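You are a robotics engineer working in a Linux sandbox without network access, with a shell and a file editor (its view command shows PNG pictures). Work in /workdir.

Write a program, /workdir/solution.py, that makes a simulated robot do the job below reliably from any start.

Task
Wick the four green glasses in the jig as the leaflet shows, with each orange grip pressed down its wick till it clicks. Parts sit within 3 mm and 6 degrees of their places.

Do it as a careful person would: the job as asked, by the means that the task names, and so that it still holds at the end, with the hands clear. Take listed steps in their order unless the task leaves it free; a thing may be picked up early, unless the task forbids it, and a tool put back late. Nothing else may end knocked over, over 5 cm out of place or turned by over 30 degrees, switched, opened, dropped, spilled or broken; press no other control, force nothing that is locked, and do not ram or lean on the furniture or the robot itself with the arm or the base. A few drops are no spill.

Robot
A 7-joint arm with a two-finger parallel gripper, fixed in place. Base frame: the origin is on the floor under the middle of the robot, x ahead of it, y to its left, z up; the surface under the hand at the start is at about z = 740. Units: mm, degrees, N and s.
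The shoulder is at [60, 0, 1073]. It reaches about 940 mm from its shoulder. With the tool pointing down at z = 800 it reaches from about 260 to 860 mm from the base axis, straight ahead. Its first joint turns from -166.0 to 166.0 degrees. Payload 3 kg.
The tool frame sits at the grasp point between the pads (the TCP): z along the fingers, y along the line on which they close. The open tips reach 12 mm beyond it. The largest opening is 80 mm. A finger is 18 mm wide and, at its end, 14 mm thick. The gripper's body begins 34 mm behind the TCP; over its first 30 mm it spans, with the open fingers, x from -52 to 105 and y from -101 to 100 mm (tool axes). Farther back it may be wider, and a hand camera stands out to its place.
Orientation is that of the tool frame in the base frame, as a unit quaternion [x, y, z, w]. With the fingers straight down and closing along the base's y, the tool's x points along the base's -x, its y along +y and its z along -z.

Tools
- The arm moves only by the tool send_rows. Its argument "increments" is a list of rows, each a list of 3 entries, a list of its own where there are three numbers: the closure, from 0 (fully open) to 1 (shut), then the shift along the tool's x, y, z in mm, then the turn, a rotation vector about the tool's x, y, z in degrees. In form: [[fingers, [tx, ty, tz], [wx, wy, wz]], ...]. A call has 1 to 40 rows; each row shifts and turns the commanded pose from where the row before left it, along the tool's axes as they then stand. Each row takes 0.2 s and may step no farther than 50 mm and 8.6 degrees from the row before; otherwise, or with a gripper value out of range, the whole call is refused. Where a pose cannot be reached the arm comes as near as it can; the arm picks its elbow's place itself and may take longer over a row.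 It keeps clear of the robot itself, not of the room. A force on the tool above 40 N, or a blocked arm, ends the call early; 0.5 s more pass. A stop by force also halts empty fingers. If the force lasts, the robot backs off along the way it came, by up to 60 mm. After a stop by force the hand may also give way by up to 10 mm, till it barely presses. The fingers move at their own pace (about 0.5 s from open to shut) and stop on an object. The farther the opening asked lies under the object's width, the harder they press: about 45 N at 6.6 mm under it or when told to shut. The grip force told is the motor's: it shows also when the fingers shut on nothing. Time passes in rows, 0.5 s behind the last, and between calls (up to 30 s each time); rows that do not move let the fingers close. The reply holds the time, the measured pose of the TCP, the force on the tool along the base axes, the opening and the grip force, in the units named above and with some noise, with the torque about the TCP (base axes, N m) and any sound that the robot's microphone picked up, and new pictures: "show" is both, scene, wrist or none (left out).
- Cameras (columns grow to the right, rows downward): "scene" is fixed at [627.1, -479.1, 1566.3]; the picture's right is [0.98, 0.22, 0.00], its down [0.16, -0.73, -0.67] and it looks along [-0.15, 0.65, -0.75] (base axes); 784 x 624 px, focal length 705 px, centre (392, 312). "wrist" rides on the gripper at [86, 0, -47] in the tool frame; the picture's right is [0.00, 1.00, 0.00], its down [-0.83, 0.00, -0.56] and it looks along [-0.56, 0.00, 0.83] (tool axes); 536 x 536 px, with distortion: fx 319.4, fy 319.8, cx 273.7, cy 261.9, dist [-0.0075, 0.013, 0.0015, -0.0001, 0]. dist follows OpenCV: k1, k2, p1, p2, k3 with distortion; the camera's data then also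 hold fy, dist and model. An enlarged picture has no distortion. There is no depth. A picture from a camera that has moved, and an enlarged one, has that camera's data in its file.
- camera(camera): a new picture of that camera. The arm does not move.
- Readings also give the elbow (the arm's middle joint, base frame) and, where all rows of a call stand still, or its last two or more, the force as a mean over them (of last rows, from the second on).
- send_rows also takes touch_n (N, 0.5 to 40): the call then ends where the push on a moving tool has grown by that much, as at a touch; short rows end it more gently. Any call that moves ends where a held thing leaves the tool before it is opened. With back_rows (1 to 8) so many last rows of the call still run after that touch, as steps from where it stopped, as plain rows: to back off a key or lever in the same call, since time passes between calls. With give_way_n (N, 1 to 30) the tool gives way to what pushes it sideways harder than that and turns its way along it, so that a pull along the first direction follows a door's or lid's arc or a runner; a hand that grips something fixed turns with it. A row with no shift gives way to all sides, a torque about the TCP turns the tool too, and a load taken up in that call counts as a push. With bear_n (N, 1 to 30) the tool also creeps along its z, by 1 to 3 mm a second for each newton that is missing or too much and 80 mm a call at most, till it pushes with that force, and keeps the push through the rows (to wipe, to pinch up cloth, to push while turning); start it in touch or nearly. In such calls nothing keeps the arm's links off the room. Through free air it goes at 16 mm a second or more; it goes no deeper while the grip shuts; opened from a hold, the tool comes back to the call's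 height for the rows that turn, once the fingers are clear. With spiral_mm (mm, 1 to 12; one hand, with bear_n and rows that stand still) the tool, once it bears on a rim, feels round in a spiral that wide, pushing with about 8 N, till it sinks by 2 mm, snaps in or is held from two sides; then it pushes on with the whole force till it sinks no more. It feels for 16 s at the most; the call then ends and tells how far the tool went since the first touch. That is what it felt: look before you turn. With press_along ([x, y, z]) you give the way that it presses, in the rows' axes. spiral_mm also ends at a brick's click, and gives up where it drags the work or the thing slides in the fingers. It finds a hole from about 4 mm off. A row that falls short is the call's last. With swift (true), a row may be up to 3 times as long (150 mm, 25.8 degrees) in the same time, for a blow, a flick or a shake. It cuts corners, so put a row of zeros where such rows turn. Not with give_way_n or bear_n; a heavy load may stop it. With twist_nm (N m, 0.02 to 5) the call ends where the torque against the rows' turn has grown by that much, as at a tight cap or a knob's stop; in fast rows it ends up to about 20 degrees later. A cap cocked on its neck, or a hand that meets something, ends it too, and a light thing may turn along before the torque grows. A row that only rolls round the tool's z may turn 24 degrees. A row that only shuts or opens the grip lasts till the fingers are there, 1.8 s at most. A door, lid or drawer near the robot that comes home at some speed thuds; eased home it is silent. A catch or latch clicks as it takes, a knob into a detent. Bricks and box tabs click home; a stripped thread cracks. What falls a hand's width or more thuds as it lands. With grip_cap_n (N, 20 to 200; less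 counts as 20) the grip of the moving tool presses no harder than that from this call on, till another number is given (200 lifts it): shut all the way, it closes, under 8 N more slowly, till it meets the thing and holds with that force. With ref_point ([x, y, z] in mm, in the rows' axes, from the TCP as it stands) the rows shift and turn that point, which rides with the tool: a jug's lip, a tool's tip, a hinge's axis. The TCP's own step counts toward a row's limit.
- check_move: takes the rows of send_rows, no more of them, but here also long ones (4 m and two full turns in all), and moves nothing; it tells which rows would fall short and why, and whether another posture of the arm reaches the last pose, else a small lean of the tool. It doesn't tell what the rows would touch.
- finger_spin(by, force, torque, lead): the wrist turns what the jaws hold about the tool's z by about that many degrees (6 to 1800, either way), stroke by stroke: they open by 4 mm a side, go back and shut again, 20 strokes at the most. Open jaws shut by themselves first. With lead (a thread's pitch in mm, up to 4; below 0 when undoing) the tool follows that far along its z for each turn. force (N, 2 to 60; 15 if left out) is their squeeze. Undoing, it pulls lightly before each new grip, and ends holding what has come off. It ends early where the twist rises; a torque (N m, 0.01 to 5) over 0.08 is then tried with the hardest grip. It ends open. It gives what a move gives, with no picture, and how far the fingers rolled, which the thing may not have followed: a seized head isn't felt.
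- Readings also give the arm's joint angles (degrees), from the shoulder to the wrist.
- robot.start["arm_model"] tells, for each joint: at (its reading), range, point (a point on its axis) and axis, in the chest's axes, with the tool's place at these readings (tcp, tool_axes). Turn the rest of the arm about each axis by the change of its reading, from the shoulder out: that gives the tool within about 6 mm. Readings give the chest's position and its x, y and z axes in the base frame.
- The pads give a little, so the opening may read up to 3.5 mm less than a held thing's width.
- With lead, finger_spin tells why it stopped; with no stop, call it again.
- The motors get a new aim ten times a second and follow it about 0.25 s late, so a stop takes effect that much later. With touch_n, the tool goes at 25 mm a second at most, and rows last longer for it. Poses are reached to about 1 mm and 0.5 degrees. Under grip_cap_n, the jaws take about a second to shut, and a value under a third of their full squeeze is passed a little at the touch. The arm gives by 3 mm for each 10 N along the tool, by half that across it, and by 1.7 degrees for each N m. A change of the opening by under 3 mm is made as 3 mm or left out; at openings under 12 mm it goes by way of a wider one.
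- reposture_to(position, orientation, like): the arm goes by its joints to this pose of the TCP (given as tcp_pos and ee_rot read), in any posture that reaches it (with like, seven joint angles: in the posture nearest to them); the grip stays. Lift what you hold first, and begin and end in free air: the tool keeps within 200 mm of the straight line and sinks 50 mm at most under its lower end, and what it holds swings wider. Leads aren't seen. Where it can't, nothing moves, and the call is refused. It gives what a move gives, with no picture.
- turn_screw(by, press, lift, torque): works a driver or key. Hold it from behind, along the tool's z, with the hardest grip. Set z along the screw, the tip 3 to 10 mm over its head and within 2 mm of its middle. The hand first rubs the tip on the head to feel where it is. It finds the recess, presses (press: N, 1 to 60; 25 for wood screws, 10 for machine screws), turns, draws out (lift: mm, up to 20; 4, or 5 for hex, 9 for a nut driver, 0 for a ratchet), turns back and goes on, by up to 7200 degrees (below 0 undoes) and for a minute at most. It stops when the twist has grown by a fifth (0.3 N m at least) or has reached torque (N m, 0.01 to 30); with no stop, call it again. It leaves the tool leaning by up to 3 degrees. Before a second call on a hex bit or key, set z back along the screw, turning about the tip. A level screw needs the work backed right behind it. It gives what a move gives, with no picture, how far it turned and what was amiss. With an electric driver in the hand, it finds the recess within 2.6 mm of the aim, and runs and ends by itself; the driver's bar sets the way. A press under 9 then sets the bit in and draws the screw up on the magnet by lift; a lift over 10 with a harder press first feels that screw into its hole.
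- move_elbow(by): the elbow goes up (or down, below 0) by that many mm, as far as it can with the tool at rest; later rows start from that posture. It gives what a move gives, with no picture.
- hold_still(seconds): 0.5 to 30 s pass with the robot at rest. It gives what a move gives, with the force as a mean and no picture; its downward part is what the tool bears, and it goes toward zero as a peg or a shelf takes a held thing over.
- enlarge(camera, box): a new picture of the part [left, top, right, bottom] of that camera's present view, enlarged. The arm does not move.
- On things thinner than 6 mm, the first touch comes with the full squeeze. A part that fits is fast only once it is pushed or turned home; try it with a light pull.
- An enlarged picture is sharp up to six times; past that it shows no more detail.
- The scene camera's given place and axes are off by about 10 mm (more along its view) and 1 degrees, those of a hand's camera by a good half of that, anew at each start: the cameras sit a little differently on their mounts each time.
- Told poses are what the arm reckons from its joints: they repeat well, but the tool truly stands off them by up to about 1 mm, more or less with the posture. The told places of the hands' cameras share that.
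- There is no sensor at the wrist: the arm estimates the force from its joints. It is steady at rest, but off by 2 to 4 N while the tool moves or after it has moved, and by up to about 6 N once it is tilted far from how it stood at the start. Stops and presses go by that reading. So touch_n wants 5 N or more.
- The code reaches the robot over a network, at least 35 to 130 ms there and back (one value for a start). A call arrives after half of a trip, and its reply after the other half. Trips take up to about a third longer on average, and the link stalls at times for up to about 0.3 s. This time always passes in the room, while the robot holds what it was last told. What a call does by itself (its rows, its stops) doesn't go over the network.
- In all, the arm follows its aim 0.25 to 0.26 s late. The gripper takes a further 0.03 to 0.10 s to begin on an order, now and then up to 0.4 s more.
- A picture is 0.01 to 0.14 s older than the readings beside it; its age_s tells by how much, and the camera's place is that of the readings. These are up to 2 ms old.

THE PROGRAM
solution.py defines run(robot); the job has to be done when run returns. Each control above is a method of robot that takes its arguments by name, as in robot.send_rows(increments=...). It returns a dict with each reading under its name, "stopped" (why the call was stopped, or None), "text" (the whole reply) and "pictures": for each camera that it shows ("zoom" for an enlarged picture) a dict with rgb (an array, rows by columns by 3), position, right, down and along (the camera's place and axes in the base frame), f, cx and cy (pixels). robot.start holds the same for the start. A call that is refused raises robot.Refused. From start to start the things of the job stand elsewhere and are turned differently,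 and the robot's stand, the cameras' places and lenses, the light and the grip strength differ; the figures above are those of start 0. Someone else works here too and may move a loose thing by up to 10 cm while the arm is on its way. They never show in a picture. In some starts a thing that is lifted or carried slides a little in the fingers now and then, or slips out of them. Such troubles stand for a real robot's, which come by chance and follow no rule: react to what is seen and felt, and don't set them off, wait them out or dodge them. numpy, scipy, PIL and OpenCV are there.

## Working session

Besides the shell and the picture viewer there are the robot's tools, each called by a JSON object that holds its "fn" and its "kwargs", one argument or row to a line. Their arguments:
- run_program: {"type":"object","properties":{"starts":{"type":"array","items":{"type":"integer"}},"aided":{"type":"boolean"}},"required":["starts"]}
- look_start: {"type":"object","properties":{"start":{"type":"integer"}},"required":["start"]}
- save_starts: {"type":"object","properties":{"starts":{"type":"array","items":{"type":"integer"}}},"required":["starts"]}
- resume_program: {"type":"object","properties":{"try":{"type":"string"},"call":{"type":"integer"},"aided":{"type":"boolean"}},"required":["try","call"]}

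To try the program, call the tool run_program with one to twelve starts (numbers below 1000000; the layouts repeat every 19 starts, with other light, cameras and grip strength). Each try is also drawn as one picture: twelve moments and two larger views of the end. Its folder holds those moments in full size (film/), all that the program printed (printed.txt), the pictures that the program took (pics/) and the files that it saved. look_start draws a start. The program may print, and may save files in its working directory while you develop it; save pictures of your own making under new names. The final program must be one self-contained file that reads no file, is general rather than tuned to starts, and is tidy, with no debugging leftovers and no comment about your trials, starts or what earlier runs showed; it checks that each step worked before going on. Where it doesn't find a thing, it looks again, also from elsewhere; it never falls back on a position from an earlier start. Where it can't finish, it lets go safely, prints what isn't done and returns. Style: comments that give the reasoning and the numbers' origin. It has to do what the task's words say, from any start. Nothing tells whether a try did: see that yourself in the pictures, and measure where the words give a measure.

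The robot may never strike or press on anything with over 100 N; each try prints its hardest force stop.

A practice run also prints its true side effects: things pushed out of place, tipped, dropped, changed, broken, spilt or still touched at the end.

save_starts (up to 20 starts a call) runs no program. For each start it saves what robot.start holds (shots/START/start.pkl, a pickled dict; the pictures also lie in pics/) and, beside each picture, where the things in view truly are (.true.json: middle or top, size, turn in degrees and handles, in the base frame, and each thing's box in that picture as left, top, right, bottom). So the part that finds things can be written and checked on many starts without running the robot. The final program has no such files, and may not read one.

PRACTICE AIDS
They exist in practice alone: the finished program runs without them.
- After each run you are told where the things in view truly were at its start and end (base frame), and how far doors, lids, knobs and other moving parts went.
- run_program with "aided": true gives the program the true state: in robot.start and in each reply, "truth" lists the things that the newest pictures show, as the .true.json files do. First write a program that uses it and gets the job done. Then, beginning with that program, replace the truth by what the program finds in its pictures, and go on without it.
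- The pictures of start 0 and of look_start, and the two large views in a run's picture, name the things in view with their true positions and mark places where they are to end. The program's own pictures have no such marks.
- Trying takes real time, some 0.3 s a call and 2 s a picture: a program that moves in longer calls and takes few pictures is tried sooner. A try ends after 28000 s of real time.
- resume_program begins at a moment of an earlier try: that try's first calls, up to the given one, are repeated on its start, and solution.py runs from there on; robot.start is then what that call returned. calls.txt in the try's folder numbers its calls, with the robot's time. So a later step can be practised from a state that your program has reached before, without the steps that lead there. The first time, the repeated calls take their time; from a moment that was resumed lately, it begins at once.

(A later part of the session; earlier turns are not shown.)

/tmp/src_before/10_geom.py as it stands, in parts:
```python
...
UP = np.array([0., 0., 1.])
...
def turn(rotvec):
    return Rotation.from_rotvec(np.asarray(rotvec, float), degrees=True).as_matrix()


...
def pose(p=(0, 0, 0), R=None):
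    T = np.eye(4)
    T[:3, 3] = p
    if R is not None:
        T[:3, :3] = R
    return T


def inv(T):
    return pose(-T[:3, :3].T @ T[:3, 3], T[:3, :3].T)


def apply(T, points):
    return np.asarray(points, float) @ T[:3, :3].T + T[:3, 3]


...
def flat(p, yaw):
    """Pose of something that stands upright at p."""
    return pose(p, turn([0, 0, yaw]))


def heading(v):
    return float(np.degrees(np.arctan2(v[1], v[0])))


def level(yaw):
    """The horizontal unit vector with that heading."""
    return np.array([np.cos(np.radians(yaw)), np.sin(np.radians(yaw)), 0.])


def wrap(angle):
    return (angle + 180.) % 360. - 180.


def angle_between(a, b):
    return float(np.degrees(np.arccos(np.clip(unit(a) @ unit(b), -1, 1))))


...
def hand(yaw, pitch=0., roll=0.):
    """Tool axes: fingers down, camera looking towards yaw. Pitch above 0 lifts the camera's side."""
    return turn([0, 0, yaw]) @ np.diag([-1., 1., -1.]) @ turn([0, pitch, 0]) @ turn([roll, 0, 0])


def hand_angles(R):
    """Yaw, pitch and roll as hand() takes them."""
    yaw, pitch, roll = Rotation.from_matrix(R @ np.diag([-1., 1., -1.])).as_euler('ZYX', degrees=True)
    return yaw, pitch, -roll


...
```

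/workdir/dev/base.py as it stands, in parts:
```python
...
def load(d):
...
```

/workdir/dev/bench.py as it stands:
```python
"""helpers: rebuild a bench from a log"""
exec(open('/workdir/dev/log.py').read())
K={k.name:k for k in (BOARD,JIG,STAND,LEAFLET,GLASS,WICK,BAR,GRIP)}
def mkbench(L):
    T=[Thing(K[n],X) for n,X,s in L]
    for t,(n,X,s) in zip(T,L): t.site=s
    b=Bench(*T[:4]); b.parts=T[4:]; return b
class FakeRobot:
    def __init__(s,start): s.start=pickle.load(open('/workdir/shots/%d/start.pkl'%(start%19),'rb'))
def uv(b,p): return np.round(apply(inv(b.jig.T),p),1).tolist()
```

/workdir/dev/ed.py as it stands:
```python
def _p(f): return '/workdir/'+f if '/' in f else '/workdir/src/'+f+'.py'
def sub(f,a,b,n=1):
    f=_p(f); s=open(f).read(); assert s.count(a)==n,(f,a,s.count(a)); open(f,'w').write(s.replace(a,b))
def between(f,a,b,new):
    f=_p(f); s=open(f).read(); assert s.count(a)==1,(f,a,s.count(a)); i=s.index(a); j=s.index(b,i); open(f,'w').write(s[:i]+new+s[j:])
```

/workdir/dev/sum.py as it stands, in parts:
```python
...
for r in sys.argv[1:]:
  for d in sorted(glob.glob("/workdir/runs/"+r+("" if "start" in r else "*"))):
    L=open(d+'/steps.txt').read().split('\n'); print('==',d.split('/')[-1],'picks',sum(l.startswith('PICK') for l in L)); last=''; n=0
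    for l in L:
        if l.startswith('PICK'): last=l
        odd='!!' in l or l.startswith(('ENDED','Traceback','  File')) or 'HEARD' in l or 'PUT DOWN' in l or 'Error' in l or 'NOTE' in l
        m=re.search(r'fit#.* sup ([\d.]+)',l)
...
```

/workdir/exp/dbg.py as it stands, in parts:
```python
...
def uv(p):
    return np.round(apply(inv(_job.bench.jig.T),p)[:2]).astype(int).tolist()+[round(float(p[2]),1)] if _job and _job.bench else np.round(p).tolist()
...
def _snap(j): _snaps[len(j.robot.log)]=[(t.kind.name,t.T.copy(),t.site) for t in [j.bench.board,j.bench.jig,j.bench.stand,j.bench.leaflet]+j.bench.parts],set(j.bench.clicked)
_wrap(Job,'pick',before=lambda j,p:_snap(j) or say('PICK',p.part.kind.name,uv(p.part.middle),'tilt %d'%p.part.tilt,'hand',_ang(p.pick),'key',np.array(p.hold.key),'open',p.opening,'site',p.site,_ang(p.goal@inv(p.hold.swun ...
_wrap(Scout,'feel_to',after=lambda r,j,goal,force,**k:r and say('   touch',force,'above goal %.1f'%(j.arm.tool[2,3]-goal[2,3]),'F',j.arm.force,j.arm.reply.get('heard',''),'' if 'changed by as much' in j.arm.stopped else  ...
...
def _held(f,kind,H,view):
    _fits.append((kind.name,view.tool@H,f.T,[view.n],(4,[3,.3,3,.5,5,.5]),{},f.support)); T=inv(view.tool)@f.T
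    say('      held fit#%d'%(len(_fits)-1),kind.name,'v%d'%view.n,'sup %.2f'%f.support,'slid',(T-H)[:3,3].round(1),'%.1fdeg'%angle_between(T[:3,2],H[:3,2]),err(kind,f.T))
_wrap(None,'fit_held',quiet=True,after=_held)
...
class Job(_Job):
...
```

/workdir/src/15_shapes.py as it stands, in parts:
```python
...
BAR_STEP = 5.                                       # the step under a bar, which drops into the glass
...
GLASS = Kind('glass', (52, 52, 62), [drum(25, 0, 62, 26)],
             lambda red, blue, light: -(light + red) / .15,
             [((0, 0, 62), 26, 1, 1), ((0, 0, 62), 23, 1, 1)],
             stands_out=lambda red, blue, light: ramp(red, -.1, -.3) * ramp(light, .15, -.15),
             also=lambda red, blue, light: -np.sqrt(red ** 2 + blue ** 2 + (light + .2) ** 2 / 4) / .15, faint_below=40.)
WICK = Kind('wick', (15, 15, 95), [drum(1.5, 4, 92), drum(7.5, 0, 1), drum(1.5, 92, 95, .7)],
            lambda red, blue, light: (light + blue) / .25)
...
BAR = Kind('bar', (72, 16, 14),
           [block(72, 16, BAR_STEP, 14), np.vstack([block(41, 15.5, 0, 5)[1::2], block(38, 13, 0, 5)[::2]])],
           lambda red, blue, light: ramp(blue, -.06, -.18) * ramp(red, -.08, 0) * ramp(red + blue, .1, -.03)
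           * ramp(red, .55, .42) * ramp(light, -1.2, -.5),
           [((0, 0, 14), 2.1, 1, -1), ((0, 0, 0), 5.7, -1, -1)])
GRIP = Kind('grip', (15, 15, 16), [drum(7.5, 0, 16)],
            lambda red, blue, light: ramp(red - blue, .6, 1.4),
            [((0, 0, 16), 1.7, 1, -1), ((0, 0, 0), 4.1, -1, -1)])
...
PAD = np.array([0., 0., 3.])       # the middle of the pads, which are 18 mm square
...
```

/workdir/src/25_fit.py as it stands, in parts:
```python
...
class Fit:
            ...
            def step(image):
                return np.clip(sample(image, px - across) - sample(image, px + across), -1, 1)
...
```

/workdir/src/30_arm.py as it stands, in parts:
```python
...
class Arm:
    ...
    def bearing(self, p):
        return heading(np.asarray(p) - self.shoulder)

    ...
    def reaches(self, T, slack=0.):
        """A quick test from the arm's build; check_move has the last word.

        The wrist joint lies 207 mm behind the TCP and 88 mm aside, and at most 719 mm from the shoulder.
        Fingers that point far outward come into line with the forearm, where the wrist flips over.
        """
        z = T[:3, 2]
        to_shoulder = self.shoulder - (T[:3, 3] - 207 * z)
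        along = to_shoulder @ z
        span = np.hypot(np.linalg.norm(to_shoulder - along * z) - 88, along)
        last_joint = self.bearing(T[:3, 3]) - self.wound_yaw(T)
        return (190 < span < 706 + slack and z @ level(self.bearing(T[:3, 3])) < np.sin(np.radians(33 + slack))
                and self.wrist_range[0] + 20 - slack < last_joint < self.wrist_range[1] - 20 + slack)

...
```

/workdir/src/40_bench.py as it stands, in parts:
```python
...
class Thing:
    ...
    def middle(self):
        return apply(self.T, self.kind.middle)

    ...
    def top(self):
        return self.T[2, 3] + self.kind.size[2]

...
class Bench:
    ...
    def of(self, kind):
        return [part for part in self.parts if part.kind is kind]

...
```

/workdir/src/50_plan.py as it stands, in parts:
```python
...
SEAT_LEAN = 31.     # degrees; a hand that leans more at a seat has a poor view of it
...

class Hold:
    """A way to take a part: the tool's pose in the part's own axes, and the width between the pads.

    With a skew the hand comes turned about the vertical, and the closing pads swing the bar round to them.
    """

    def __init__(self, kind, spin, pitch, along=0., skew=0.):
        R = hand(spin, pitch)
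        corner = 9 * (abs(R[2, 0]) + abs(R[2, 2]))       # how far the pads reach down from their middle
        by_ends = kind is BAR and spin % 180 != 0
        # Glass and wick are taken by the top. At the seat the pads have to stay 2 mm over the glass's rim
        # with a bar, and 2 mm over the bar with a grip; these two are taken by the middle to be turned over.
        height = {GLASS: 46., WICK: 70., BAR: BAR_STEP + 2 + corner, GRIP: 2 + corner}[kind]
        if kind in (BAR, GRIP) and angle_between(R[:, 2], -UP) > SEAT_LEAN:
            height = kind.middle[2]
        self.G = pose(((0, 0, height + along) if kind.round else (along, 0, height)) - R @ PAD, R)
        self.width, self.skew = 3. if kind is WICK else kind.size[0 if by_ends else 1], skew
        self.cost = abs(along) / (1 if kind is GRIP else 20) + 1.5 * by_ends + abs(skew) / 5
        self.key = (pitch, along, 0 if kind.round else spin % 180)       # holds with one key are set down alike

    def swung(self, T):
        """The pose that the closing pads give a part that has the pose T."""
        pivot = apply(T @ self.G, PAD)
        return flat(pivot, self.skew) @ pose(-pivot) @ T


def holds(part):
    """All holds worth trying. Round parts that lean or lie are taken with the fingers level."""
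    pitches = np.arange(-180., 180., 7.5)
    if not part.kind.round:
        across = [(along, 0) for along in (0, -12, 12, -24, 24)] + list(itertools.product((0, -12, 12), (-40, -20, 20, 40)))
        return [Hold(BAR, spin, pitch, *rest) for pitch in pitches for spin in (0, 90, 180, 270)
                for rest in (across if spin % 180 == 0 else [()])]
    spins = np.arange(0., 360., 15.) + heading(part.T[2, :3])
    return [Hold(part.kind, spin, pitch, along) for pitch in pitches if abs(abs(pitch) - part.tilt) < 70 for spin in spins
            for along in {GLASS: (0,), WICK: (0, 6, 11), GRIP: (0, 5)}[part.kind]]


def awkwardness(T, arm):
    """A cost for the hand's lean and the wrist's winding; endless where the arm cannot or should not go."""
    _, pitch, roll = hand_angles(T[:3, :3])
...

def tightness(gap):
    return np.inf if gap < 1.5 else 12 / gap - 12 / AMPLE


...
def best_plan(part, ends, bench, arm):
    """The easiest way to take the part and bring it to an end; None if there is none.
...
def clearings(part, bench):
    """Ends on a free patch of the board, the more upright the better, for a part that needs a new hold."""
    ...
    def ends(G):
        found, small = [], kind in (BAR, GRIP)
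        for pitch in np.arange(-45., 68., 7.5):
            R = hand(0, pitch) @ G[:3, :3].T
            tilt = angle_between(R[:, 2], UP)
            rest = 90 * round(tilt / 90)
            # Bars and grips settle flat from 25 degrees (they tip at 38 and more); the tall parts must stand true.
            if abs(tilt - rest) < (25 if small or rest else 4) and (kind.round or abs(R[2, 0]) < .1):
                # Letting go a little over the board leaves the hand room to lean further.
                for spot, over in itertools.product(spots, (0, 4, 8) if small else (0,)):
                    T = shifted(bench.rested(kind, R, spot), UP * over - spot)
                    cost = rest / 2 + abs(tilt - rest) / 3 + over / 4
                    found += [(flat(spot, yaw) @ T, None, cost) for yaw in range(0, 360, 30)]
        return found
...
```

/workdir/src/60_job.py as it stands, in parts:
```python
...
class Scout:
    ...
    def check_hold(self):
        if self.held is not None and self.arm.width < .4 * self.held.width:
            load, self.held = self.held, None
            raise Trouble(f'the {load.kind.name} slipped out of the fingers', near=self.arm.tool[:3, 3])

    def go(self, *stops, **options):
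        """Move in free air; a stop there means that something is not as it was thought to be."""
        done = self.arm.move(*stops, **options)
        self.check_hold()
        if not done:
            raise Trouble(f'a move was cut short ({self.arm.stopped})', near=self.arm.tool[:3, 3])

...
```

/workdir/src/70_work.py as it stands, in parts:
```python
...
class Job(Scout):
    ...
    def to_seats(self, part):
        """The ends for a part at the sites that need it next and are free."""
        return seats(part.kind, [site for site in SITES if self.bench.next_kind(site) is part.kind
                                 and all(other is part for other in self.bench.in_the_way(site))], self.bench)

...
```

{"fn": "run_program", "kwargs": {
  "starts": [49,60,61,62],
  "aided": true
}}

```text
start 49: the program ran to its end; ended at 1256 s after 621 calls; force stops 0; side effects: none; picture: runs/025_start49/film.png
truly, at the start (base frame, mm): wicking jig middle [573.0, 372.0, 766.0], turned -45.0 degrees; candle glass middle [236.0, 520.0, 783.0], turned -119.0 degrees; candle glass middle [322.0, 571.0, 783.0], turned 63.0 degrees; candle glass middle [385.0, 321.0, 783.0], turned -116.0 degrees; candle glass middle [556.0, 518.0, 783.0], turned -109.0 degrees; waxed wick middle [692.0, 168.0, 805.0], turned -45.0 degrees; waxed wick middle [723.0, 136.0, 805.0], turned -45.0 degrees; waxed wick middle [754.0, 105.0, 805.0], turned -45.0 degrees; waxed wick middle [786.0, 74.0, 805.0], turned -45.0 degrees; centring bar middle [677.0, 393.0, 759.0], turned -50.0 degrees; centring bar middle [733.0, 45.0, 759.0], turned 113.0 degrees; centring bar middle [792.0, 126.0, 759.0], turned -45.0 degrees; centring bar middle [861.0, 175.0, 759.0],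 turned 113.0 degrees; wick grip middle [454.0, 370.0, 760.0], turned -45.0 degrees; wick grip middle [544.0, 169.0, 760.0], turned 109.0 degrees; wick grip middle [611.0, 448.0, 760.0], turned -175.0 degrees
truly, at the end (base frame, mm): wicking jig middle [573.0, 372.0, 766.0], turned -45.0 degrees; candle glass middle [660.0, 286.0, 797.0], turned 162.0 degrees; candle glass middle [602.0, 344.0, 797.0], turned -10.0 degrees; candle glass middle [487.0, 459.0, 797.0], turned -116.0 degrees; candle glass middle [544.0, 402.0, 797.0], turned -164.0 degrees; waxed wick middle [601.0, 344.0, 820.0], turned 6.0 degrees; waxed wick middle [660.0, 286.0, 820.0], turned 0.0 degrees; waxed wick middle [487.0, 460.0, 820.0], turned 20.0 degrees; waxed wick middle [544.0, 402.0, 820.0], turned 32.0 degrees; centring bar middle [633.0, 367.0, 787.0], turned 155.0 degrees; centring bar middle [487.0, 460.0, 830.0], turned -137.0 degrees; centring bar middle [544.0, 403.0, 830.0], turned -135.0 degrees; centring bar middle [660.0, 286.0, 830.0], turned -135.0 degrees; wick grip middle [454.0, 370.0, 760.0], turned -45.0 degrees; wick grip middle [487.0, 460.0, 845.0], turned 123.0 degrees; wick grip middle [660.0, 286.0, 845.0], turned 142.0 degrees
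Not done: pocket 3 lacks its bar.

start 60: the program ran to its end; ended at 1461 s after 750 calls; force stops 0; side effects: none; picture: runs/025_start60/film.png
truly, at the start (base frame, mm): wicking jig middle [573.0, 231.0, 766.0], turned -45.0 degrees; candle glass middle [217.0, 359.0, 783.0], turned -173.0 degrees; candle glass middle [452.0, 520.0, 783.0], turned -174.0 degrees; candle glass middle [399.0, 368.0, 783.0], turned 38.0 degrees; candle glass middle [373.0, 279.0, 783.0], turned -31.0 degrees; waxed wick middle [692.0, 26.0, 805.0], turned -45.0 degrees; waxed wick middle [723.0, -5.0, 805.0], turned -45.0 degrees; waxed wick middle [754.0, -36.0, 805.0], turned -45.0 degrees; waxed wick middle [786.0, -67.0, 805.0], turned -45.0 degrees; centring bar middle [764.0, 103.0, 759.0], turned 45.0 degrees; centring bar middle [706.0, 235.0, 759.0], turned -11.0 degrees; centring bar middle [765.0, 185.0, 759.0], turned -121.0 degrees; centring bar middle [865.0, 17.0, 759.0], turned 3.0 degrees; wick grip middle [454.0, 229.0, 760.0], turned -45.0 degrees; wick grip middle [404.0, 157.0, 760.0], turned 108.0 degrees; wick grip middle [443.0, 172.0, 760.0], turned 162.0 degrees
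truly, at the end (base frame, mm): wicking jig middle [573.0, 231.0, 766.0], turned -45.0 degrees; candle glass middle [659.0, 144.0, 797.0], turned 122.0 degrees; candle glass middle [543.0, 260.0, 797.0], turned 123.0 degrees; candle glass middle [602.0, 201.0, 797.0], turned -66.0 degrees; candle glass middle [487.0, 317.0, 797.0], turned -46.0 degrees; waxed wick middle [659.0, 144.0, 820.0], turned -13.0 degrees; waxed wick middle [602.0, 201.0, 820.0], turned -47.0 degrees; waxed wick middle [487.0, 317.0, 820.0], turned 18.0 degrees; waxed wick middle [544.0, 259.0, 820.0], turned 2.0 degrees; centring bar middle [602.0, 202.0, 830.0], turned -135.0 degrees; centring bar middle [543.0, 260.0, 830.0], turned -135.0 degrees; centring bar middle [749.0, 196.0, 760.0], turned 35.0 degrees; centring bar middle [487.0, 317.0, 830.0], turned 45.0 degrees; wick grip middle [602.0, 201.0, 845.0], turned -30.0 degrees; wick grip middle [487.0, 317.0, 845.0], turned 123.0 degrees; wick grip middle [499.0, 182.0, 760.0], turned 162.0 degrees
Not done: pocket 4 lacks its bar.

start 61: the program ran to its end; ended at 1570 s after 753 calls; force stops 0; side effects: none; picture: runs/025_start61/film.png
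truly, at the start (base frame, mm): wicking jig middle [467.0, 337.0, 766.0], turned -45.0 degrees; candle glass middle [231.0, 501.0, 783.0], turned -144.0 degrees; candle glass middle [346.0, 538.0, 783.0], turned 99.0 degrees; candle glass middle [438.0, 508.0, 783.0], turned -116.0 degrees; candle glass middle [112.0, 470.0, 783.0], turned -170.0 degrees; waxed wick middle [586.0, 132.0, 805.0], turned -45.0 degrees; waxed wick middle [617.0, 101.0, 805.0], turned -45.0 degrees; waxed wick middle [648.0, 70.0, 805.0], turned -45.0 degrees; waxed wick middle [680.0, 39.0, 805.0], turned -45.0 degrees; centring bar middle [436.0, 211.0, 759.0], turned -4.0 degrees; centring bar middle [798.0, 173.0, 759.0], turned 119.0 degrees; centring bar middle [725.0, 141.0, 759.0], turned 45.0 degrees; centring bar middle [551.0, 95.0, 759.0], turned -55.0 degrees; wick grip middle [348.0, 335.0, 760.0], turned -45.0 degrees; wick grip middle [402.0, 151.0, 760.0], turned 48.0 degrees; wick grip middle [506.0, 409.0, 760.0], turned 136.0 degrees
truly, at the end (base frame, mm): wicking jig middle [467.0, 337.0, 766.0], turned -45.0 degrees; candle glass middle [380.0, 423.0, 797.0], turned -172.0 degrees; candle glass middle [553.0, 250.0, 797.0], turned 16.0 degrees; candle glass middle [439.0, 365.0, 797.0], turned -165.0 degrees; candle glass middle [495.0, 308.0, 797.0], turned 115.0 degrees; waxed wick middle [495.0, 309.0, 820.0], turned -27.0 degrees; waxed wick middle [292.0, 559.0, 756.0], turned -28.0 degrees; waxed wick middle [439.0, 366.0, 820.0], turned 17.0 degrees; centring bar middle [436.0, 211.0, 759.0], turned -4.0 degrees; centring bar middle [495.0, 309.0, 830.0], turned 45.0 degrees; centring bar middle [439.0, 366.0, 830.0], turned 45.0 degrees; centring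 bar middle [380.0, 424.0, 830.0], turned 46.0 degrees; wick grip middle [495.0, 309.0, 845.0], turned -59.0 degrees; wick grip middle [380.0, 424.0, 845.0], turned 63.0 degrees; wick grip middle [237.0, 362.0, 760.0], turned 123.0 degrees; wick grip middle [439.0, 366.0, 845.0], turned 34.0 degrees
Not done: pocket 4 lacks its wick.

start 62: the program ran to its end; ended at 1174 s after 535 calls; force stops 0; side effects: none; picture: runs/025_start62/film.png
truly, at the start (base frame, mm): wicking jig middle [573.0, 372.0, 766.0], turned -45.0 degrees; candle glass middle [471.0, 645.0, 783.0], turned 83.0 degrees; candle glass middle [367.0, 448.0, 783.0], turned -83.0 degrees; candle glass middle [231.0, 483.0, 783.0], turned -81.0 degrees; candle glass middle [370.0, 329.0, 783.0], turned 98.0 degrees; waxed wick middle [692.0, 168.0, 805.0], turned -45.0 degrees; waxed wick middle [723.0, 136.0, 805.0], turned -45.0 degrees; waxed wick middle [754.0, 105.0, 805.0], turned -45.0 degrees; waxed wick middle [786.0, 74.0, 805.0], turned -45.0 degrees; centring bar middle [793.0, 294.0, 759.0], turned 172.0 degrees; centring bar middle [728.0, 353.0, 759.0], turned 98.0 degrees; centring bar middle [747.0, 209.0, 759.0], turned -18.0 degrees; centring bar middle [865.0, 143.0, 759.0], turned 45.0 degrees; wick grip middle [454.0, 370.0, 760.0], turned -45.0 degrees; wick grip middle [532.0, 173.0, 760.0], turned 35.0 degrees; wick grip middle [506.0, 212.0, 760.0], turned -14.0 degrees
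truly, at the end (base frame, mm): wicking jig middle [573.0, 372.0, 766.0], turned -45.0 degrees; candle glass middle [602.0, 344.0, 797.0], turned 23.0 degrees; candle glass middle [544.0, 401.0, 797.0], turned -133.0 degrees; candle glass middle [486.0, 460.0, 797.0], turned -97.0 degrees; candle glass middle [660.0, 286.0, 797.0], turned 52.0 degrees; waxed wick middle [603.0, 345.0, 820.0], turned 10.0 degrees; waxed wick middle [661.0, 286.0, 820.0], turned 8.0 degrees; waxed wick middle [486.0, 460.0, 820.0], turned 18.0 degrees; waxed wick middle [544.0, 401.0, 820.0], turned -34.0 degrees; centring bar middle [544.0, 401.0, 830.0], turned 45.0 degrees; centring bar middle [486.0, 460.0, 830.0], turned 45.0 degrees; centring bar middle [660.0, 286.0, 830.0], turned 46.0 degrees; centring bar middle [602.0, 345.0, 830.0], turned 45.0 degrees; wick grip middle [544.0, 401.0, 845.0], turned -45.0 degrees; wick grip middle [661.0, 286.0, 845.0], turned 4.0 degrees; wick grip middle [486.0, 460.0, 845.0], turned 42.0 degrees
```

```bash
cd /workdir; cat > dev/story.py <<'E'
"""story.py RUN [kind] : what followed each trouble"""
import sys,glob,re
for d in sorted(glob.glob('/workdir/runs/'+sys.argv[1]+('' if 'start' in sys.argv[1] else '*'))):
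    L=[re.sub(r'\s+',' ',l).strip() for l in open(d+'/steps.txt')]; print('==',d.split('/')[-1]); groups=[[]]
    for l in L:
        if l.startswith('PICK'): groups.append([])
        groups[-1].append(l)
    odd=[any('!!' in l or 'PUT DOWN' in l or 'ENDED' in l or 'Error' in l for l in g) for g in groups]; seen={}
    for i,g in enumerate(groups):
        if (odd[i] or i and odd[i-1]) and (len(sys.argv)<3 or any(k in g[0] for k in sys.argv[2:])):
            for l in g if odd[i] else g[:1]:
                if l.startswith(('fit#','width','touch','cpu','tab','held fit','HEARD thud','LOOK')) or 'slipped out' in l: continue
                if l.startswith('count'): l=l[:22]+' '+str(re.findall(r'\(\[[^\]]*\], \d+, None\)',l)[-1:])
                l=re.sub(r'\[[\d. ]*\] err','err',l); l=re.sub(r'\| t.*','',l); l=re.sub(r' (skew 0\.?0?|open \S+)','',l)
                key=re.sub(r'[-\d.]+|\s','',l) if not l.startswith(('PICK','NOTE','PUT')) else l; seen[i,key]=seen.get((i,key),0)+1
                if seen[i,key]<3: print(('' if l.startswith('PICK') else '   ')+l[:135])
E
python3 dev/story.py 025
```

```text
== 025_start49
PICK grip [-27, 81, 759.3] tilt 0 hand [86, 7, 0] key [7.5 0. 0. ] site None [60, 8, 0] cost 1.6 call 53
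   PUT DOWN [-260, 75, 750.5] tilt 0
   inspect True grip [-260, 75, 759.0] v25 sup 0.97 err [ 0.3 0.7 -1. ] tilt 0.1/0
PICK glass [-343, -133, 781.6] tilt 0 hand [77, 0, 0] key [0. 0. 0.] site 0 [46, 0, 0] cost 0.0 call 71
   NOTE dropped glass from [-258, -82, 869.2] call 79
   inspect True glass [-258, -83, 782.0] v33 sup 0.78 err [ 0.4 0.7 -1. ] tilt 0.2/0
   count glass missing 0  ['([-258, -83, 782.0], 0, None)']
PICK glass [-97, -170, 782.1] tilt 0 hand [47, 0, 0] key [0. 0. 0.] site 0 [47, 0, 0] cost 0.0 call 104
PICK wick [229, -60, 804.1] tilt 0 hand [-4, 0, 0] key [0. 6. 0.] site 1 [41, 0, 0] cost 0.3 call 183
   NOTE dropped wick from [75, -24, 926.5] call 191
   count wick missing 0 [ ['([72, -24, 827.6], 0, None)']
PICK wick [361, -60, 804.0] tilt 0 hand [-6, 0, 0] key [0. 6. 0.] site 1 [54, 0, 0] cost 0.3 call 206
PICK bar [59, 90, 758.0] tilt 0 hand [-140, 0, 0] key [ 0. 0. 90.] site 2 [-45, 0, 0] cost 5.7 call 306
   NOTE dropped bar from [48, 38, 905.6] call 316
   count bar missing 0 [( ['([46, 40, 786.1], 0, None)']
   !! advance no bar is to be had 
   SWEEP v89
   inspect True bar [46, 40, 785.8] v99 sup 0.88 err [ 0.9 0.3 -1.2] tilt 0.1/0
   inspect True wick [40, 1, 819.2] v102 sup 0.97 err [ 0.7 0.5 -0.8] tilt 0.1/0
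   inspect True glass [40, 1, 796.1] v105 sup 0.72 err [ 0.2 0.1 -0.9] tilt 0.1/0
   !! advance no bar is to be had 
   SWEEP v106
   inspect True bar [47, 40, 785.9] v116 sup 0.85 err [ 1. 0. -1.1] tilt 0.0/0
   inspect True wick [40, 1, 819.2] v119 sup 0.99 err [ 0.7 0.5 -0.8] tilt 0.1/0
   inspect True glass [40, 1, 795.9] v122 sup 0.69 err [-0.3 0.2 -1.1] tilt 0.1/0
PICK grip [92, -125, 758.6] tilt 0 hand [44, -7, 0] key [-7.5 0. 0. ] site 1 [28, -8, 0] cost 5.1 call 543
PICK grip [-83, -84, 758.8] tilt 0 hand [46, -7, 0] key [-7.5 0. 0. ] site 3 [0, -8, 0] cost 6.0 call 568
   NOTE dropped grip from [-83, -84, 814.2] call 576
   count grip missing 0 [ ['([-83, -84, 759.0], 0, None)']
PICK grip [-260, 77, 759.0] tilt 0 hand [51, -8, 0] key [-7.5 0. 0. ] site 3 [34, -8, 0] cost 5.5 call 595
== 025_start60
PICK glass [-342, -160, 782.7] tilt 0 hand [70, 0, 0] key [0. 0. 0.] site 0 [40, 0, 0] cost 0.0 call 49
   NOTE dropped glass from [-343, -161, 867.1] call 60
   inspect True glass [-343, -161, 782.8] v26 sup 0.78 err [ 0.1 0.4 -0.2] tilt 0.3/0
   count glass missing 0  ['([-343, -161, 782.8], 0, None)']
PICK glass [-175, -107, 782.5] tilt 0 hand [49, 0, 0] key [0. 0. 0.] site 0 [34, 0, 0] cost 0.0 call 92
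PICK wick [362, -61, 805.3] tilt 0 hand [-6, 0, 0] key [0. 6. 0.] site 1 [24, 0, 0] cost 0.3 call 173
   NOTE dropped wick from [-42, 0, 927.6] call 181
   inspect True wick [-26, 12, 820.2] v52 sup 0.99 err [0.8 0.6 0.2] tilt 21.4/21
   count wick missing 0 [ ['([-26, 12, 820.2], 21, None)']
PICK wick [-26, 12, 820.2] tilt 21 hand [10, 13, -6] key [-7.5 11. 0. ] site 1 [25, -8, 0] cost 2.5 call 212
PICK bar [169, 103, 759.9] tilt 0 hand [59, 8, 0] key [ 7.5 24. 0. ] site 3 [45, 7, 0] cost 5.6 call 284
   NOTE dropped bar from [129, 41, 908.7] call 292
   inspect True wick [110, -6, 820.9] v81 sup 0.92 err [-0.3 -0.3 -0.1] tilt 16.1/16
   inspect False bar [412, -70, 758.6] v84 sup 0.03 err [ 51. -211.8 -0.4] tilt 0.0/0
   inspect False bar [359, -88, 790.9] v87 sup 0.10 err [ 1.3 -187. 31.9] tilt 0.0/0
   count bar missing 1 [( ['([226, 44, 758.7], 0, None)']
   SWEEP v100
   count bar missing 1 [( ['([226, 44, 758.7], 0, None)']
PICK wick [110, -6, 820.9] tilt 16 hand [-20, -9, 0] key [ 7.5 11. 0. ] site 3 [9, 7, 0] cost 1.3 call 416
PICK bar [226, 44, 758.7] tilt 0 hand [135, 0, 0] key [ 0. 0. 90.] site 2 [-45, 0, 0] cost 3.4 call 447
   !! advance no bar is to be had 
   SWEEP v132
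   inspect True wick [122, -1, 820.4] v142 sup 0.96 err [0.4 0.5 0.4] tilt 0.2/0
   inspect True glass [123, -1, 796.7] v145 sup 0.69 err [ 1. 0.3 -0.3] tilt 0.2/0
   inspect True bar [150, 100, 760.2] v148 sup 0.81 err [0.8 0.3 0.2] tilt 89.4/90
   count bar missing 0 [( ['([150, 100, 760.2], 89, None)']
   !! advance no bar is to be had 
   SWEEP v149
   inspect True wick [122, -1, 820.5] v159 sup 0.95 err [0.2 0.5 0.5] tilt 0.2/0
   inspect True glass [123, -1, 796.8] v162 sup 0.70 err [ 0.7 0.5 -0.2] tilt 0.2/0
   inspect True bar [150, 100, 760.0] v165 sup 0.75 err [0.7 0.4 0. ] tilt 89.0/90
PICK grip [-49, -133, 760.2] tilt 0 hand [27, 0, 0] key [0. 0. 0.] site 2 [27, 0, 0] cost 5.1 call 680
   NOTE dropped grip from [-18, -87, 901.9] call 688
   count grip missing 0 [ ['([-17, -87, 760.1], 0, None)']
PICK grip [-82, -86, 759.9] tilt 0 hand [47, -7, 0] key [-7.5 0. 0. ] site 2 [62, -8, 0] cost 5.4 call 701
== 025_start61
PICK grip [-24, 79, 760.1] tilt 0 hand [74, 0, 0] key [0. 0. 0.] site None [60, 0, 0] cost 0.7 call 68
   PUT DOWN [-180, -145, 751.9] tilt 0
   inspect True grip [-180, -145, 759.7] v28 sup 0.91 err [ 0.2 0.4 -0.3] tilt 0.0/0
PICK glass [-283, -50, 783.1] tilt 0 hand [75, 0, 0] key [0. 0. 0.] site 0 [46, 0, 0] cost 0.0 call 92
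PICK glass [-229, 58, 783.1] tilt 0 hand [52, 0, 0] key [0. 0. 0.] site 1 [4, 0, 0] cost 0.0 call 104
   NOTE dropped glass from [-78, 12, 901.6] call 112
   inspect False glass [388, 110, 784.1] v39 sup 0.17 err [ 356.5 -183.2 -21.9] tilt 97.5/91
   inspect False glass [483, 149, 766.9] v42 sup 0.26 err [ 451.1 -222.1 -39.1] tilt 89.9/91
   inspect True glass [7, -11, 805.6] v60 sup 0.80 err [ 1. 0.7 -0.4] tilt 91.5/91
   count glass missing 0  ['([7, -11, 805.6], 92, None)']
PICK glass [7, -11, 805.6] tilt 91 hand [159, -32, 0] key [60. 0. 0.] site None [60, 60, 0] cost 11.3 call 209
   PUT DOWN [-281, -24, 751.9] tilt 0
   inspect True glass [-282, -24, 783.2] v64 sup 0.73 err [0.4 0.7 0.2] tilt 0.3/0
PICK glass [-142, 102, 783.2] tilt 0 hand [58, 0, 0] key [0. 0. 0.] site 1 [8, 0, 0] cost 0.0 call 227
PICK wick [317, -61, 805.3] tilt 0 hand [1, 0, 0] key [0. 6. 0.] site 1 [46, 0, 0] cost 0.3 call 288
   NOTE dropped wick from [57, -17, 957.8] call 299
   NOTE block moved jig [ 0.4 -0.23 0. ] err [ 0.5 0.5 -0.1] tilt 0.0/0
   inspect False wick [317, -60, 805.4] v87 sup 0.02 err [-31.3 31.4 0.4] tilt 0.1/0
   inspect False wick [59, -17, 848.7] v90 sup 0.51 err [ 1. -1.2 -26.3] tilt 2.3/0
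   count wick missing 1 [ ['([229, -60, 805.4], 0, None)']
   SWEEP v106
   inspect True wick [97, -72, 770.0] v116 sup 0.94 err [ 0.2 0.7 -0. ] tilt 111.7/112
   count wick missing 0 [ ['([97, -72, 770.0], 112, None)']
PICK wick [362, -60, 805.4] tilt 0 hand [-4, 0, 0] key [0. 6. 0.] site 1 [40, 0, 0] cost 0.3 call 434
PICK wick [97, -72, 770.0] tilt 111 hand [81, -7, 0] key [105. 11. 0.] site None [60, 15, 0] cost 53.5 call 472
   PUT DOWN [-293, 80, 759.3] tilt 90
   inspect True wick [-281, 33, 756.4] v132 sup 0.92 err [0.6 1.3 0.4] tilt 93.9/94
   !! advance no wick is to be had 
   SWEEP v133
   inspect True glass [122, 0, 796.9] v143 sup 0.68 err [ 0.5 0.6 -0.1] tilt 0.1/0
   inspect True wick [-281, 33, 756.7] v146 sup 0.92 err [0.7 1.1 0.7] tilt 93.9/94
   !! advance no wick is to be had 
   SWEEP v147
   inspect True glass [122, 0, 797.1] v157 sup 0.73 err [0.4 0.5 0.1] tilt 0.1/0
PICK bar [230, -111, 759.0] tilt 0 hand [35, 0, 0] key [ 0. 0. 90.] site 0 [135, 0, 0] cost 3.1 call 661
== 025_start62
PICK glass [-199, -91, 782.1] tilt 0 hand [58, 0, 0] key [0. 0. 0.] site 1 [-2, 0, 0] cost 0.0 call 52
   NOTE dropped glass from [-49, -5, 900.5] call 63
   inspect False glass [487, 118, 764.7] v23 sup 0.36 err [ 453.1 -289.3 -39.3] tilt 90.0/23
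   inspect False glass [498, 162, 764.9] v26 sup 0.30 err [ 492.4 -265.5 -39.1] tilt 90.0/23
   inspect True glass [-38, 3, 803.6] v38 sup 0.74 err [ 0.7 -0.1 -0.4] tilt 22.6/23
   count glass missing 0  ['([-38, 3, 803.6], 23, None)']
PICK glass [-38, 3, 803.6] tilt 22 hand [4, 15, 0] key [-7.5 0. 0. ] site 1 [4, -8, 0] cost 1.3 call 134
PICK wick [274, -61, 804.3] tilt 0 hand [-7, 0, 0] key [0. 6. 0.] site 2 [38, 0, 0] cost 0.3 call 208
   NOTE dropped wick from [255, -56, 956.9] call 216
   count wick missing 0 [ ['([255, -56, 832.3], 0, None)']
PICK wick [230, -61, 804.3] tilt 0 hand [-27, -15, 0] key [-15. 11. 0.] site 2 [32, -15, 0] cost 2.5 call 232
PICK bar [213, 100, 758.4] tilt 0 hand [172, 7, 0] key [ 7.5 -24. 0. ] site 3 [45, 7, 0] cost 5.6 call 297
   NOTE dropped bar from [154, 51, 906.3] call 305
   inspect True bar [192, 71, 758.8] v90 sup 0.89 err [-0. 0.9 -0.2] tilt 180.0/180
   count bar missing 0 [( ['([192, 71, 758.8], 180, None)']
PICK bar [241, 7, 758.3] tilt 0 hand [72, -15, 0] key [-15. 0. 90.] site 3 [135, -15, 0] cost 5.0 call 332
PICK bar [192, 71, 758.8] tilt 179 hand [169, 0, 0] key [-180. 0. 90.] site None [60, 0, 0] cost 93.1 call 349
   PUT DOWN [-259, -125, 768.8] tilt 180
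   inspect True bar [-259, -124, 758.9] v97 sup 0.90 err [ 0.3 1. -0.1] tilt 180.0/180
PICK bar [-259, -124, 758.9] tilt 179 hand [60, -30, 0] key [150. 0. 90.] site None [-150, 45, 0] cost 60.2 call 364
   PUT DOWN [-340, -151, 766.2] tilt 105
   inspect True bar [-339, -147, 759.7] v101 sup 0.86 err [ 0.4 0.3 -0.3] tilt 90.0/90
PICK bar [-339, -147, 759.7] tilt 89 hand [30, 45, 0] key [-45. 0. 90.] site None [60, -30, 0] cost 15.8 call 385
   PUT DOWN [-258, -127, 756.8] tilt 14
   inspect True bar [-258, -127, 758.3] v105 sup 0.99 err [ 0.5 0.3 -0.7] tilt 0.0/0
PICK bar [-258, -127, 758.3] tilt 0 hand [60, 0, 0] key [ 0. 0. 90.] site 1 [-45, 0, 0] cost 3.1 call 403
PICK grip [113, -171, 758.7] tilt 0 hand [-11, 0, 0] key [0. 0. 0.] site 3 [34, 0, 0] cost 5.2 call 441
   NOTE dropped grip from [123, -11, 900.9] call 449
   count grip missing 0 [ ['([122, -11, 844.5], 0, None)']
PICK grip [122, -11, 844.5] tilt 0 hand [35, 0, 0] key [0. 5. 0.] site 3 [-38, 0, 0] cost 7.4 call 459
PICK grip [67, -161, 758.7] tilt 0 hand [25, 0, 0] key [0. 0. 0.] site 0 [40, 0, 0] cost 5.1 call 475
   !! pick the grip is not where it was 
   inspect False grip [67, -161, 758.8] v130 sup 0.00 err [-47.6 54.7 -1.2] tilt 0.0/0
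   count grip missing 0 [ ['([139, -165, 759.6], 0, None)']
PICK grip [139, -165, 759.6] tilt 0 hand [16, 0, 0] key [0. 0. 0.] site 0 [47, 0, 0] cost 5.1 call 505
```

```bash
cd /workdir; cat > /tmp/e.py <<'E'
exec(open('/workdir/dev/ed.py').read())
between('50_plan','class Hold:','def tightness','''class Hold:
    """A way to take a part: the tool's pose in the part's own axes, and the width between the pads.

    The pads' middle lies `along` the part's length from the usual place. With a skew the hand comes turned
    about the vertical, and the closing pads swing the bar round to them.
    """

    def __init__(self, kind, R, along, skew):
        corner = 9 * (abs(R[2, 0]) + abs(R[2, 2]))       # how far the pads reach down from their middle
        # Glass and wick are taken by the top. At the seat the pads have to stay 2 mm over the glass's rim
        # with a bar, and 2 mm over the bar with a grip; these two are taken by the middle to be turned over.
        height = {GLASS: 46., WICK: 70., BAR: BAR_STEP + 2 + corner, GRIP: 2 + corner}[kind]
        if kind in (BAR, GRIP) and angle_between(R[:, 2], -UP) > SEAT_LEAN:
            height = kind.middle[2]
        self.G = pose(((0, 0, height + along) if kind.round else (along, 0, height)) - R @ PAD, R)
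        self.width, self.skew = 3. if kind is WICK else kind.size[np.argmax(abs(R[:, 1]))], skew
        self.cost = abs(along) / (1 if kind is GRIP else 20) + 1.5 * (kind is BAR and self.width > 20) + abs(skew) / 5
        self.key = (*np.round(R[2], 2), along, self.width)       # holds with one key are set down alike

    def swung(self, T):
        """The pose that the closing pads give a part that has the pose T."""
        if not self.skew:
            return T
        pivot = apply(T @ self.G, PAD)
        return flat(pivot, self.skew) @ pose(-pivot) @ T


def holds(part):
    """All holds that come from above and close about level."""
    kind = part.kind
    if kind.round:
        turns = [turn([0, 0, spin + heading(part.T[2, :3])]) for spin in range(0, 360, 15)]
    else:
        turns = [turn([side, 0, 0]) @ turn([0, 0, spin]) for side in (0, 90) for spin in range(0, 360, 180 if side else 90)]
    for R in (Q @ hand(0, pitch) for pitch in np.arange(-180., 180., 7.5) for Q in turns):
        _, closing, pointing = part.T[2, :3] @ R
        if pointing > -.34 or abs(closing) > .34:
            continue
        if kind is BAR:
            # By its ends, across its sides, or over its step.
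            shifts = ((0,), (0, -12, 12, -24, 24), (0, -12, 12))[np.argmax(abs(R[:, 1]))]
        else:
            # A lying wick is higher off the board towards its tab.
            shifts = {GLASS: (0,), WICK: (0, 6, 11) if part.tilt < 45 else (0, -12, -22), GRIP: (0, 5)}[kind]
        for along, skew in itertools.product(shifts, range(-40, 41, 10) if kind is BAR and len(shifts) > 1 else (0,)):
            yield Hold(kind, R, along, skew)


def awkwardness(T, arm):
    """A cost for the hand's lean and the wrist's winding; endless where the arm cannot or should not go."""
    yaw, pitch, roll = hand_angles(T[:3, :3])
    if not (-55 < pitch < 78 and abs(roll) < 20 and arm.reaches(T, 7)):
        return np.inf
    winding = wrap(yaw - arm.bearing(T[:3, 3]))
    return (pitch / 25) ** 2 + abs(pitch) / 30 + (roll / 6) ** 2 + (winding / 200) ** 2 + 8 * (not arm.reaches(T))


''')
sub('50_plan','np.arange(-45., 68., 7.5)','np.arange(-52.5, 76., 7.5)')
sub('30_arm','np.radians(33 + slack)','np.radians(33 + slack / 4)')
sub('exp/dbg.py',"'key',np.array(p.hold.key),","'along',p.hold.key[3],")
E
python3 /tmp/e.py; cat > dev/plan.py <<'E'
exec(open('/workdir/dev/bench.py').read())
def ang(T): return np.round(hand_angles(T[:3,:3])).astype(int).tolist()
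def show(p,t):
    print('  ',p and (ang(p.pick),'along',p.hold.key[3],'w',p.hold.width,'skew',p.hold.skew,round(p.opening),p.site,ang(p.goal@inv(p.hold.swung(p.part.T))@p.pick),'tilt %d'%angle_between(p.goal[:3,2],UP),round(float(p.cost),1)),'%.1fs'%(time.time()-t),flush=True)
def last(r,kind,call=None):
    D=pickle.load(open('/workdir/runs/%s/log.pkl'%r,'rb')); b=mkbench(D['bench'] if call is None else D['snaps'][call][0]); j=Job(FakeRobot(int(r.split('start')[1]))); j.bench=b
    for part in b.of(kind):
        if part.site is None:
            print(r,kind.name,uv(b,part.middle),round(part.tilt))
            t=time.time(); show(best_plan(part,j.to_seats(part),b,j.arm),t)
            t=time.time(); show(best_plan(part,clearings(part,b),b,j.arm),t)
    return j
E
cat > /tmp/a.py <<'E'
exec(open('/workdir/dev/plan.py').read())
last('025_start49',BAR); last('025_start60',BAR); last('025_start61',WICK); last('024_start49',GRIP); last('025_start61',WICK,472)
E
python3 /tmp/a.py
```

```text
025_start49 bar [46.6, 39.9, 35.2] 0
   None 3.8s
   None 3.6s
025_start60 bar [150.2, 99.7, 8.3] 90
   None 5.2s
   ([35, 15, 0], 'along', 12, 'w', 14, 'skew', 0, 30, None, [60, 15, 0], 'tilt 89', 47.4) 5.6s
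025_start61 wick [-281.2, 32.7, 4.8] 94
   None 0.2s
   None 0.2s
024_start49 grip [-26.7, 80.3, 8.1] 0
   ([57, 22, 0], 'along', 5, 'w', 15, 'skew', 0, 31, 2, [46, 22, 0], 'tilt 0', 18.2) 10.1s
   ([57, 22, 0], 'along', 0, 'w', 15, 'skew', 0, 31, None, [60, 23, 0], 'tilt 0', 15.6) 10.0s
025_start61 wick [97.5, -71.9, 18.1] 112
   None 0.7s
   None 0.7s
```

```bash
cd /workdir; ls; wc -l src/*.py; cat /tmp/a.py; cat dev/plan.py
```

```text
build.py
dev
devlib.py
exp
mont.py
pics
runs
shots
solution.py
src
start0
   10 src/00_head.py
   85 src/10_geom.py
  117 src/15_shapes.py
  129 src/20_view.py
  291 src/25_fit.py
  147 src/30_arm.py
  255 src/40_bench.py
  237 src/50_plan.py
  224 src/60_job.py
  312 src/70_work.py
 1807 total
exec(open('/workdir/dev/plan.py').read())
last('025_start49',BAR); last('025_start60',BAR); last('025_start61',WICK); last('024_start49',GRIP); last('025_start61',WICK,472)
exec(open('/workdir/dev/bench.py').read())
def ang(T): return np.round(hand_angles(T[:3,:3])).astype(int).tolist()
def show(p,t):
    print('  ',p and (ang(p.pick),'along',p.hold.key[3],'w',p.hold.width,'skew',p.hold.skew,round(p.opening),p.site,ang(p.goal@inv(p.hold.swung(p.part.T))@p.pick),'tilt %d'%angle_between(p.goal[:3,2],UP),round(float(p.cost),1)),'%.1fs'%(time.time()-t),flush=True)
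def last(r,kind,call=None):
    D=pickle.load(open('/workdir/runs/%s/log.pkl'%r,'rb')); b=mkbench(D['bench'] if call is None else D['snaps'][call][0]); j=Job(FakeRobot(int(r.split('start')[1]))); j.bench=b
    for part in b.of(kind):
        if part.site is None:
            print(r,kind.name,uv(b,part.middle),round(part.tilt))
            t=time.time(); show(best_plan(part,j.to_seats(part),b,j.arm),t)
            t=time.time(); show(best_plan(part,clearings(part,b),b,j.arm),t)
    return j
```

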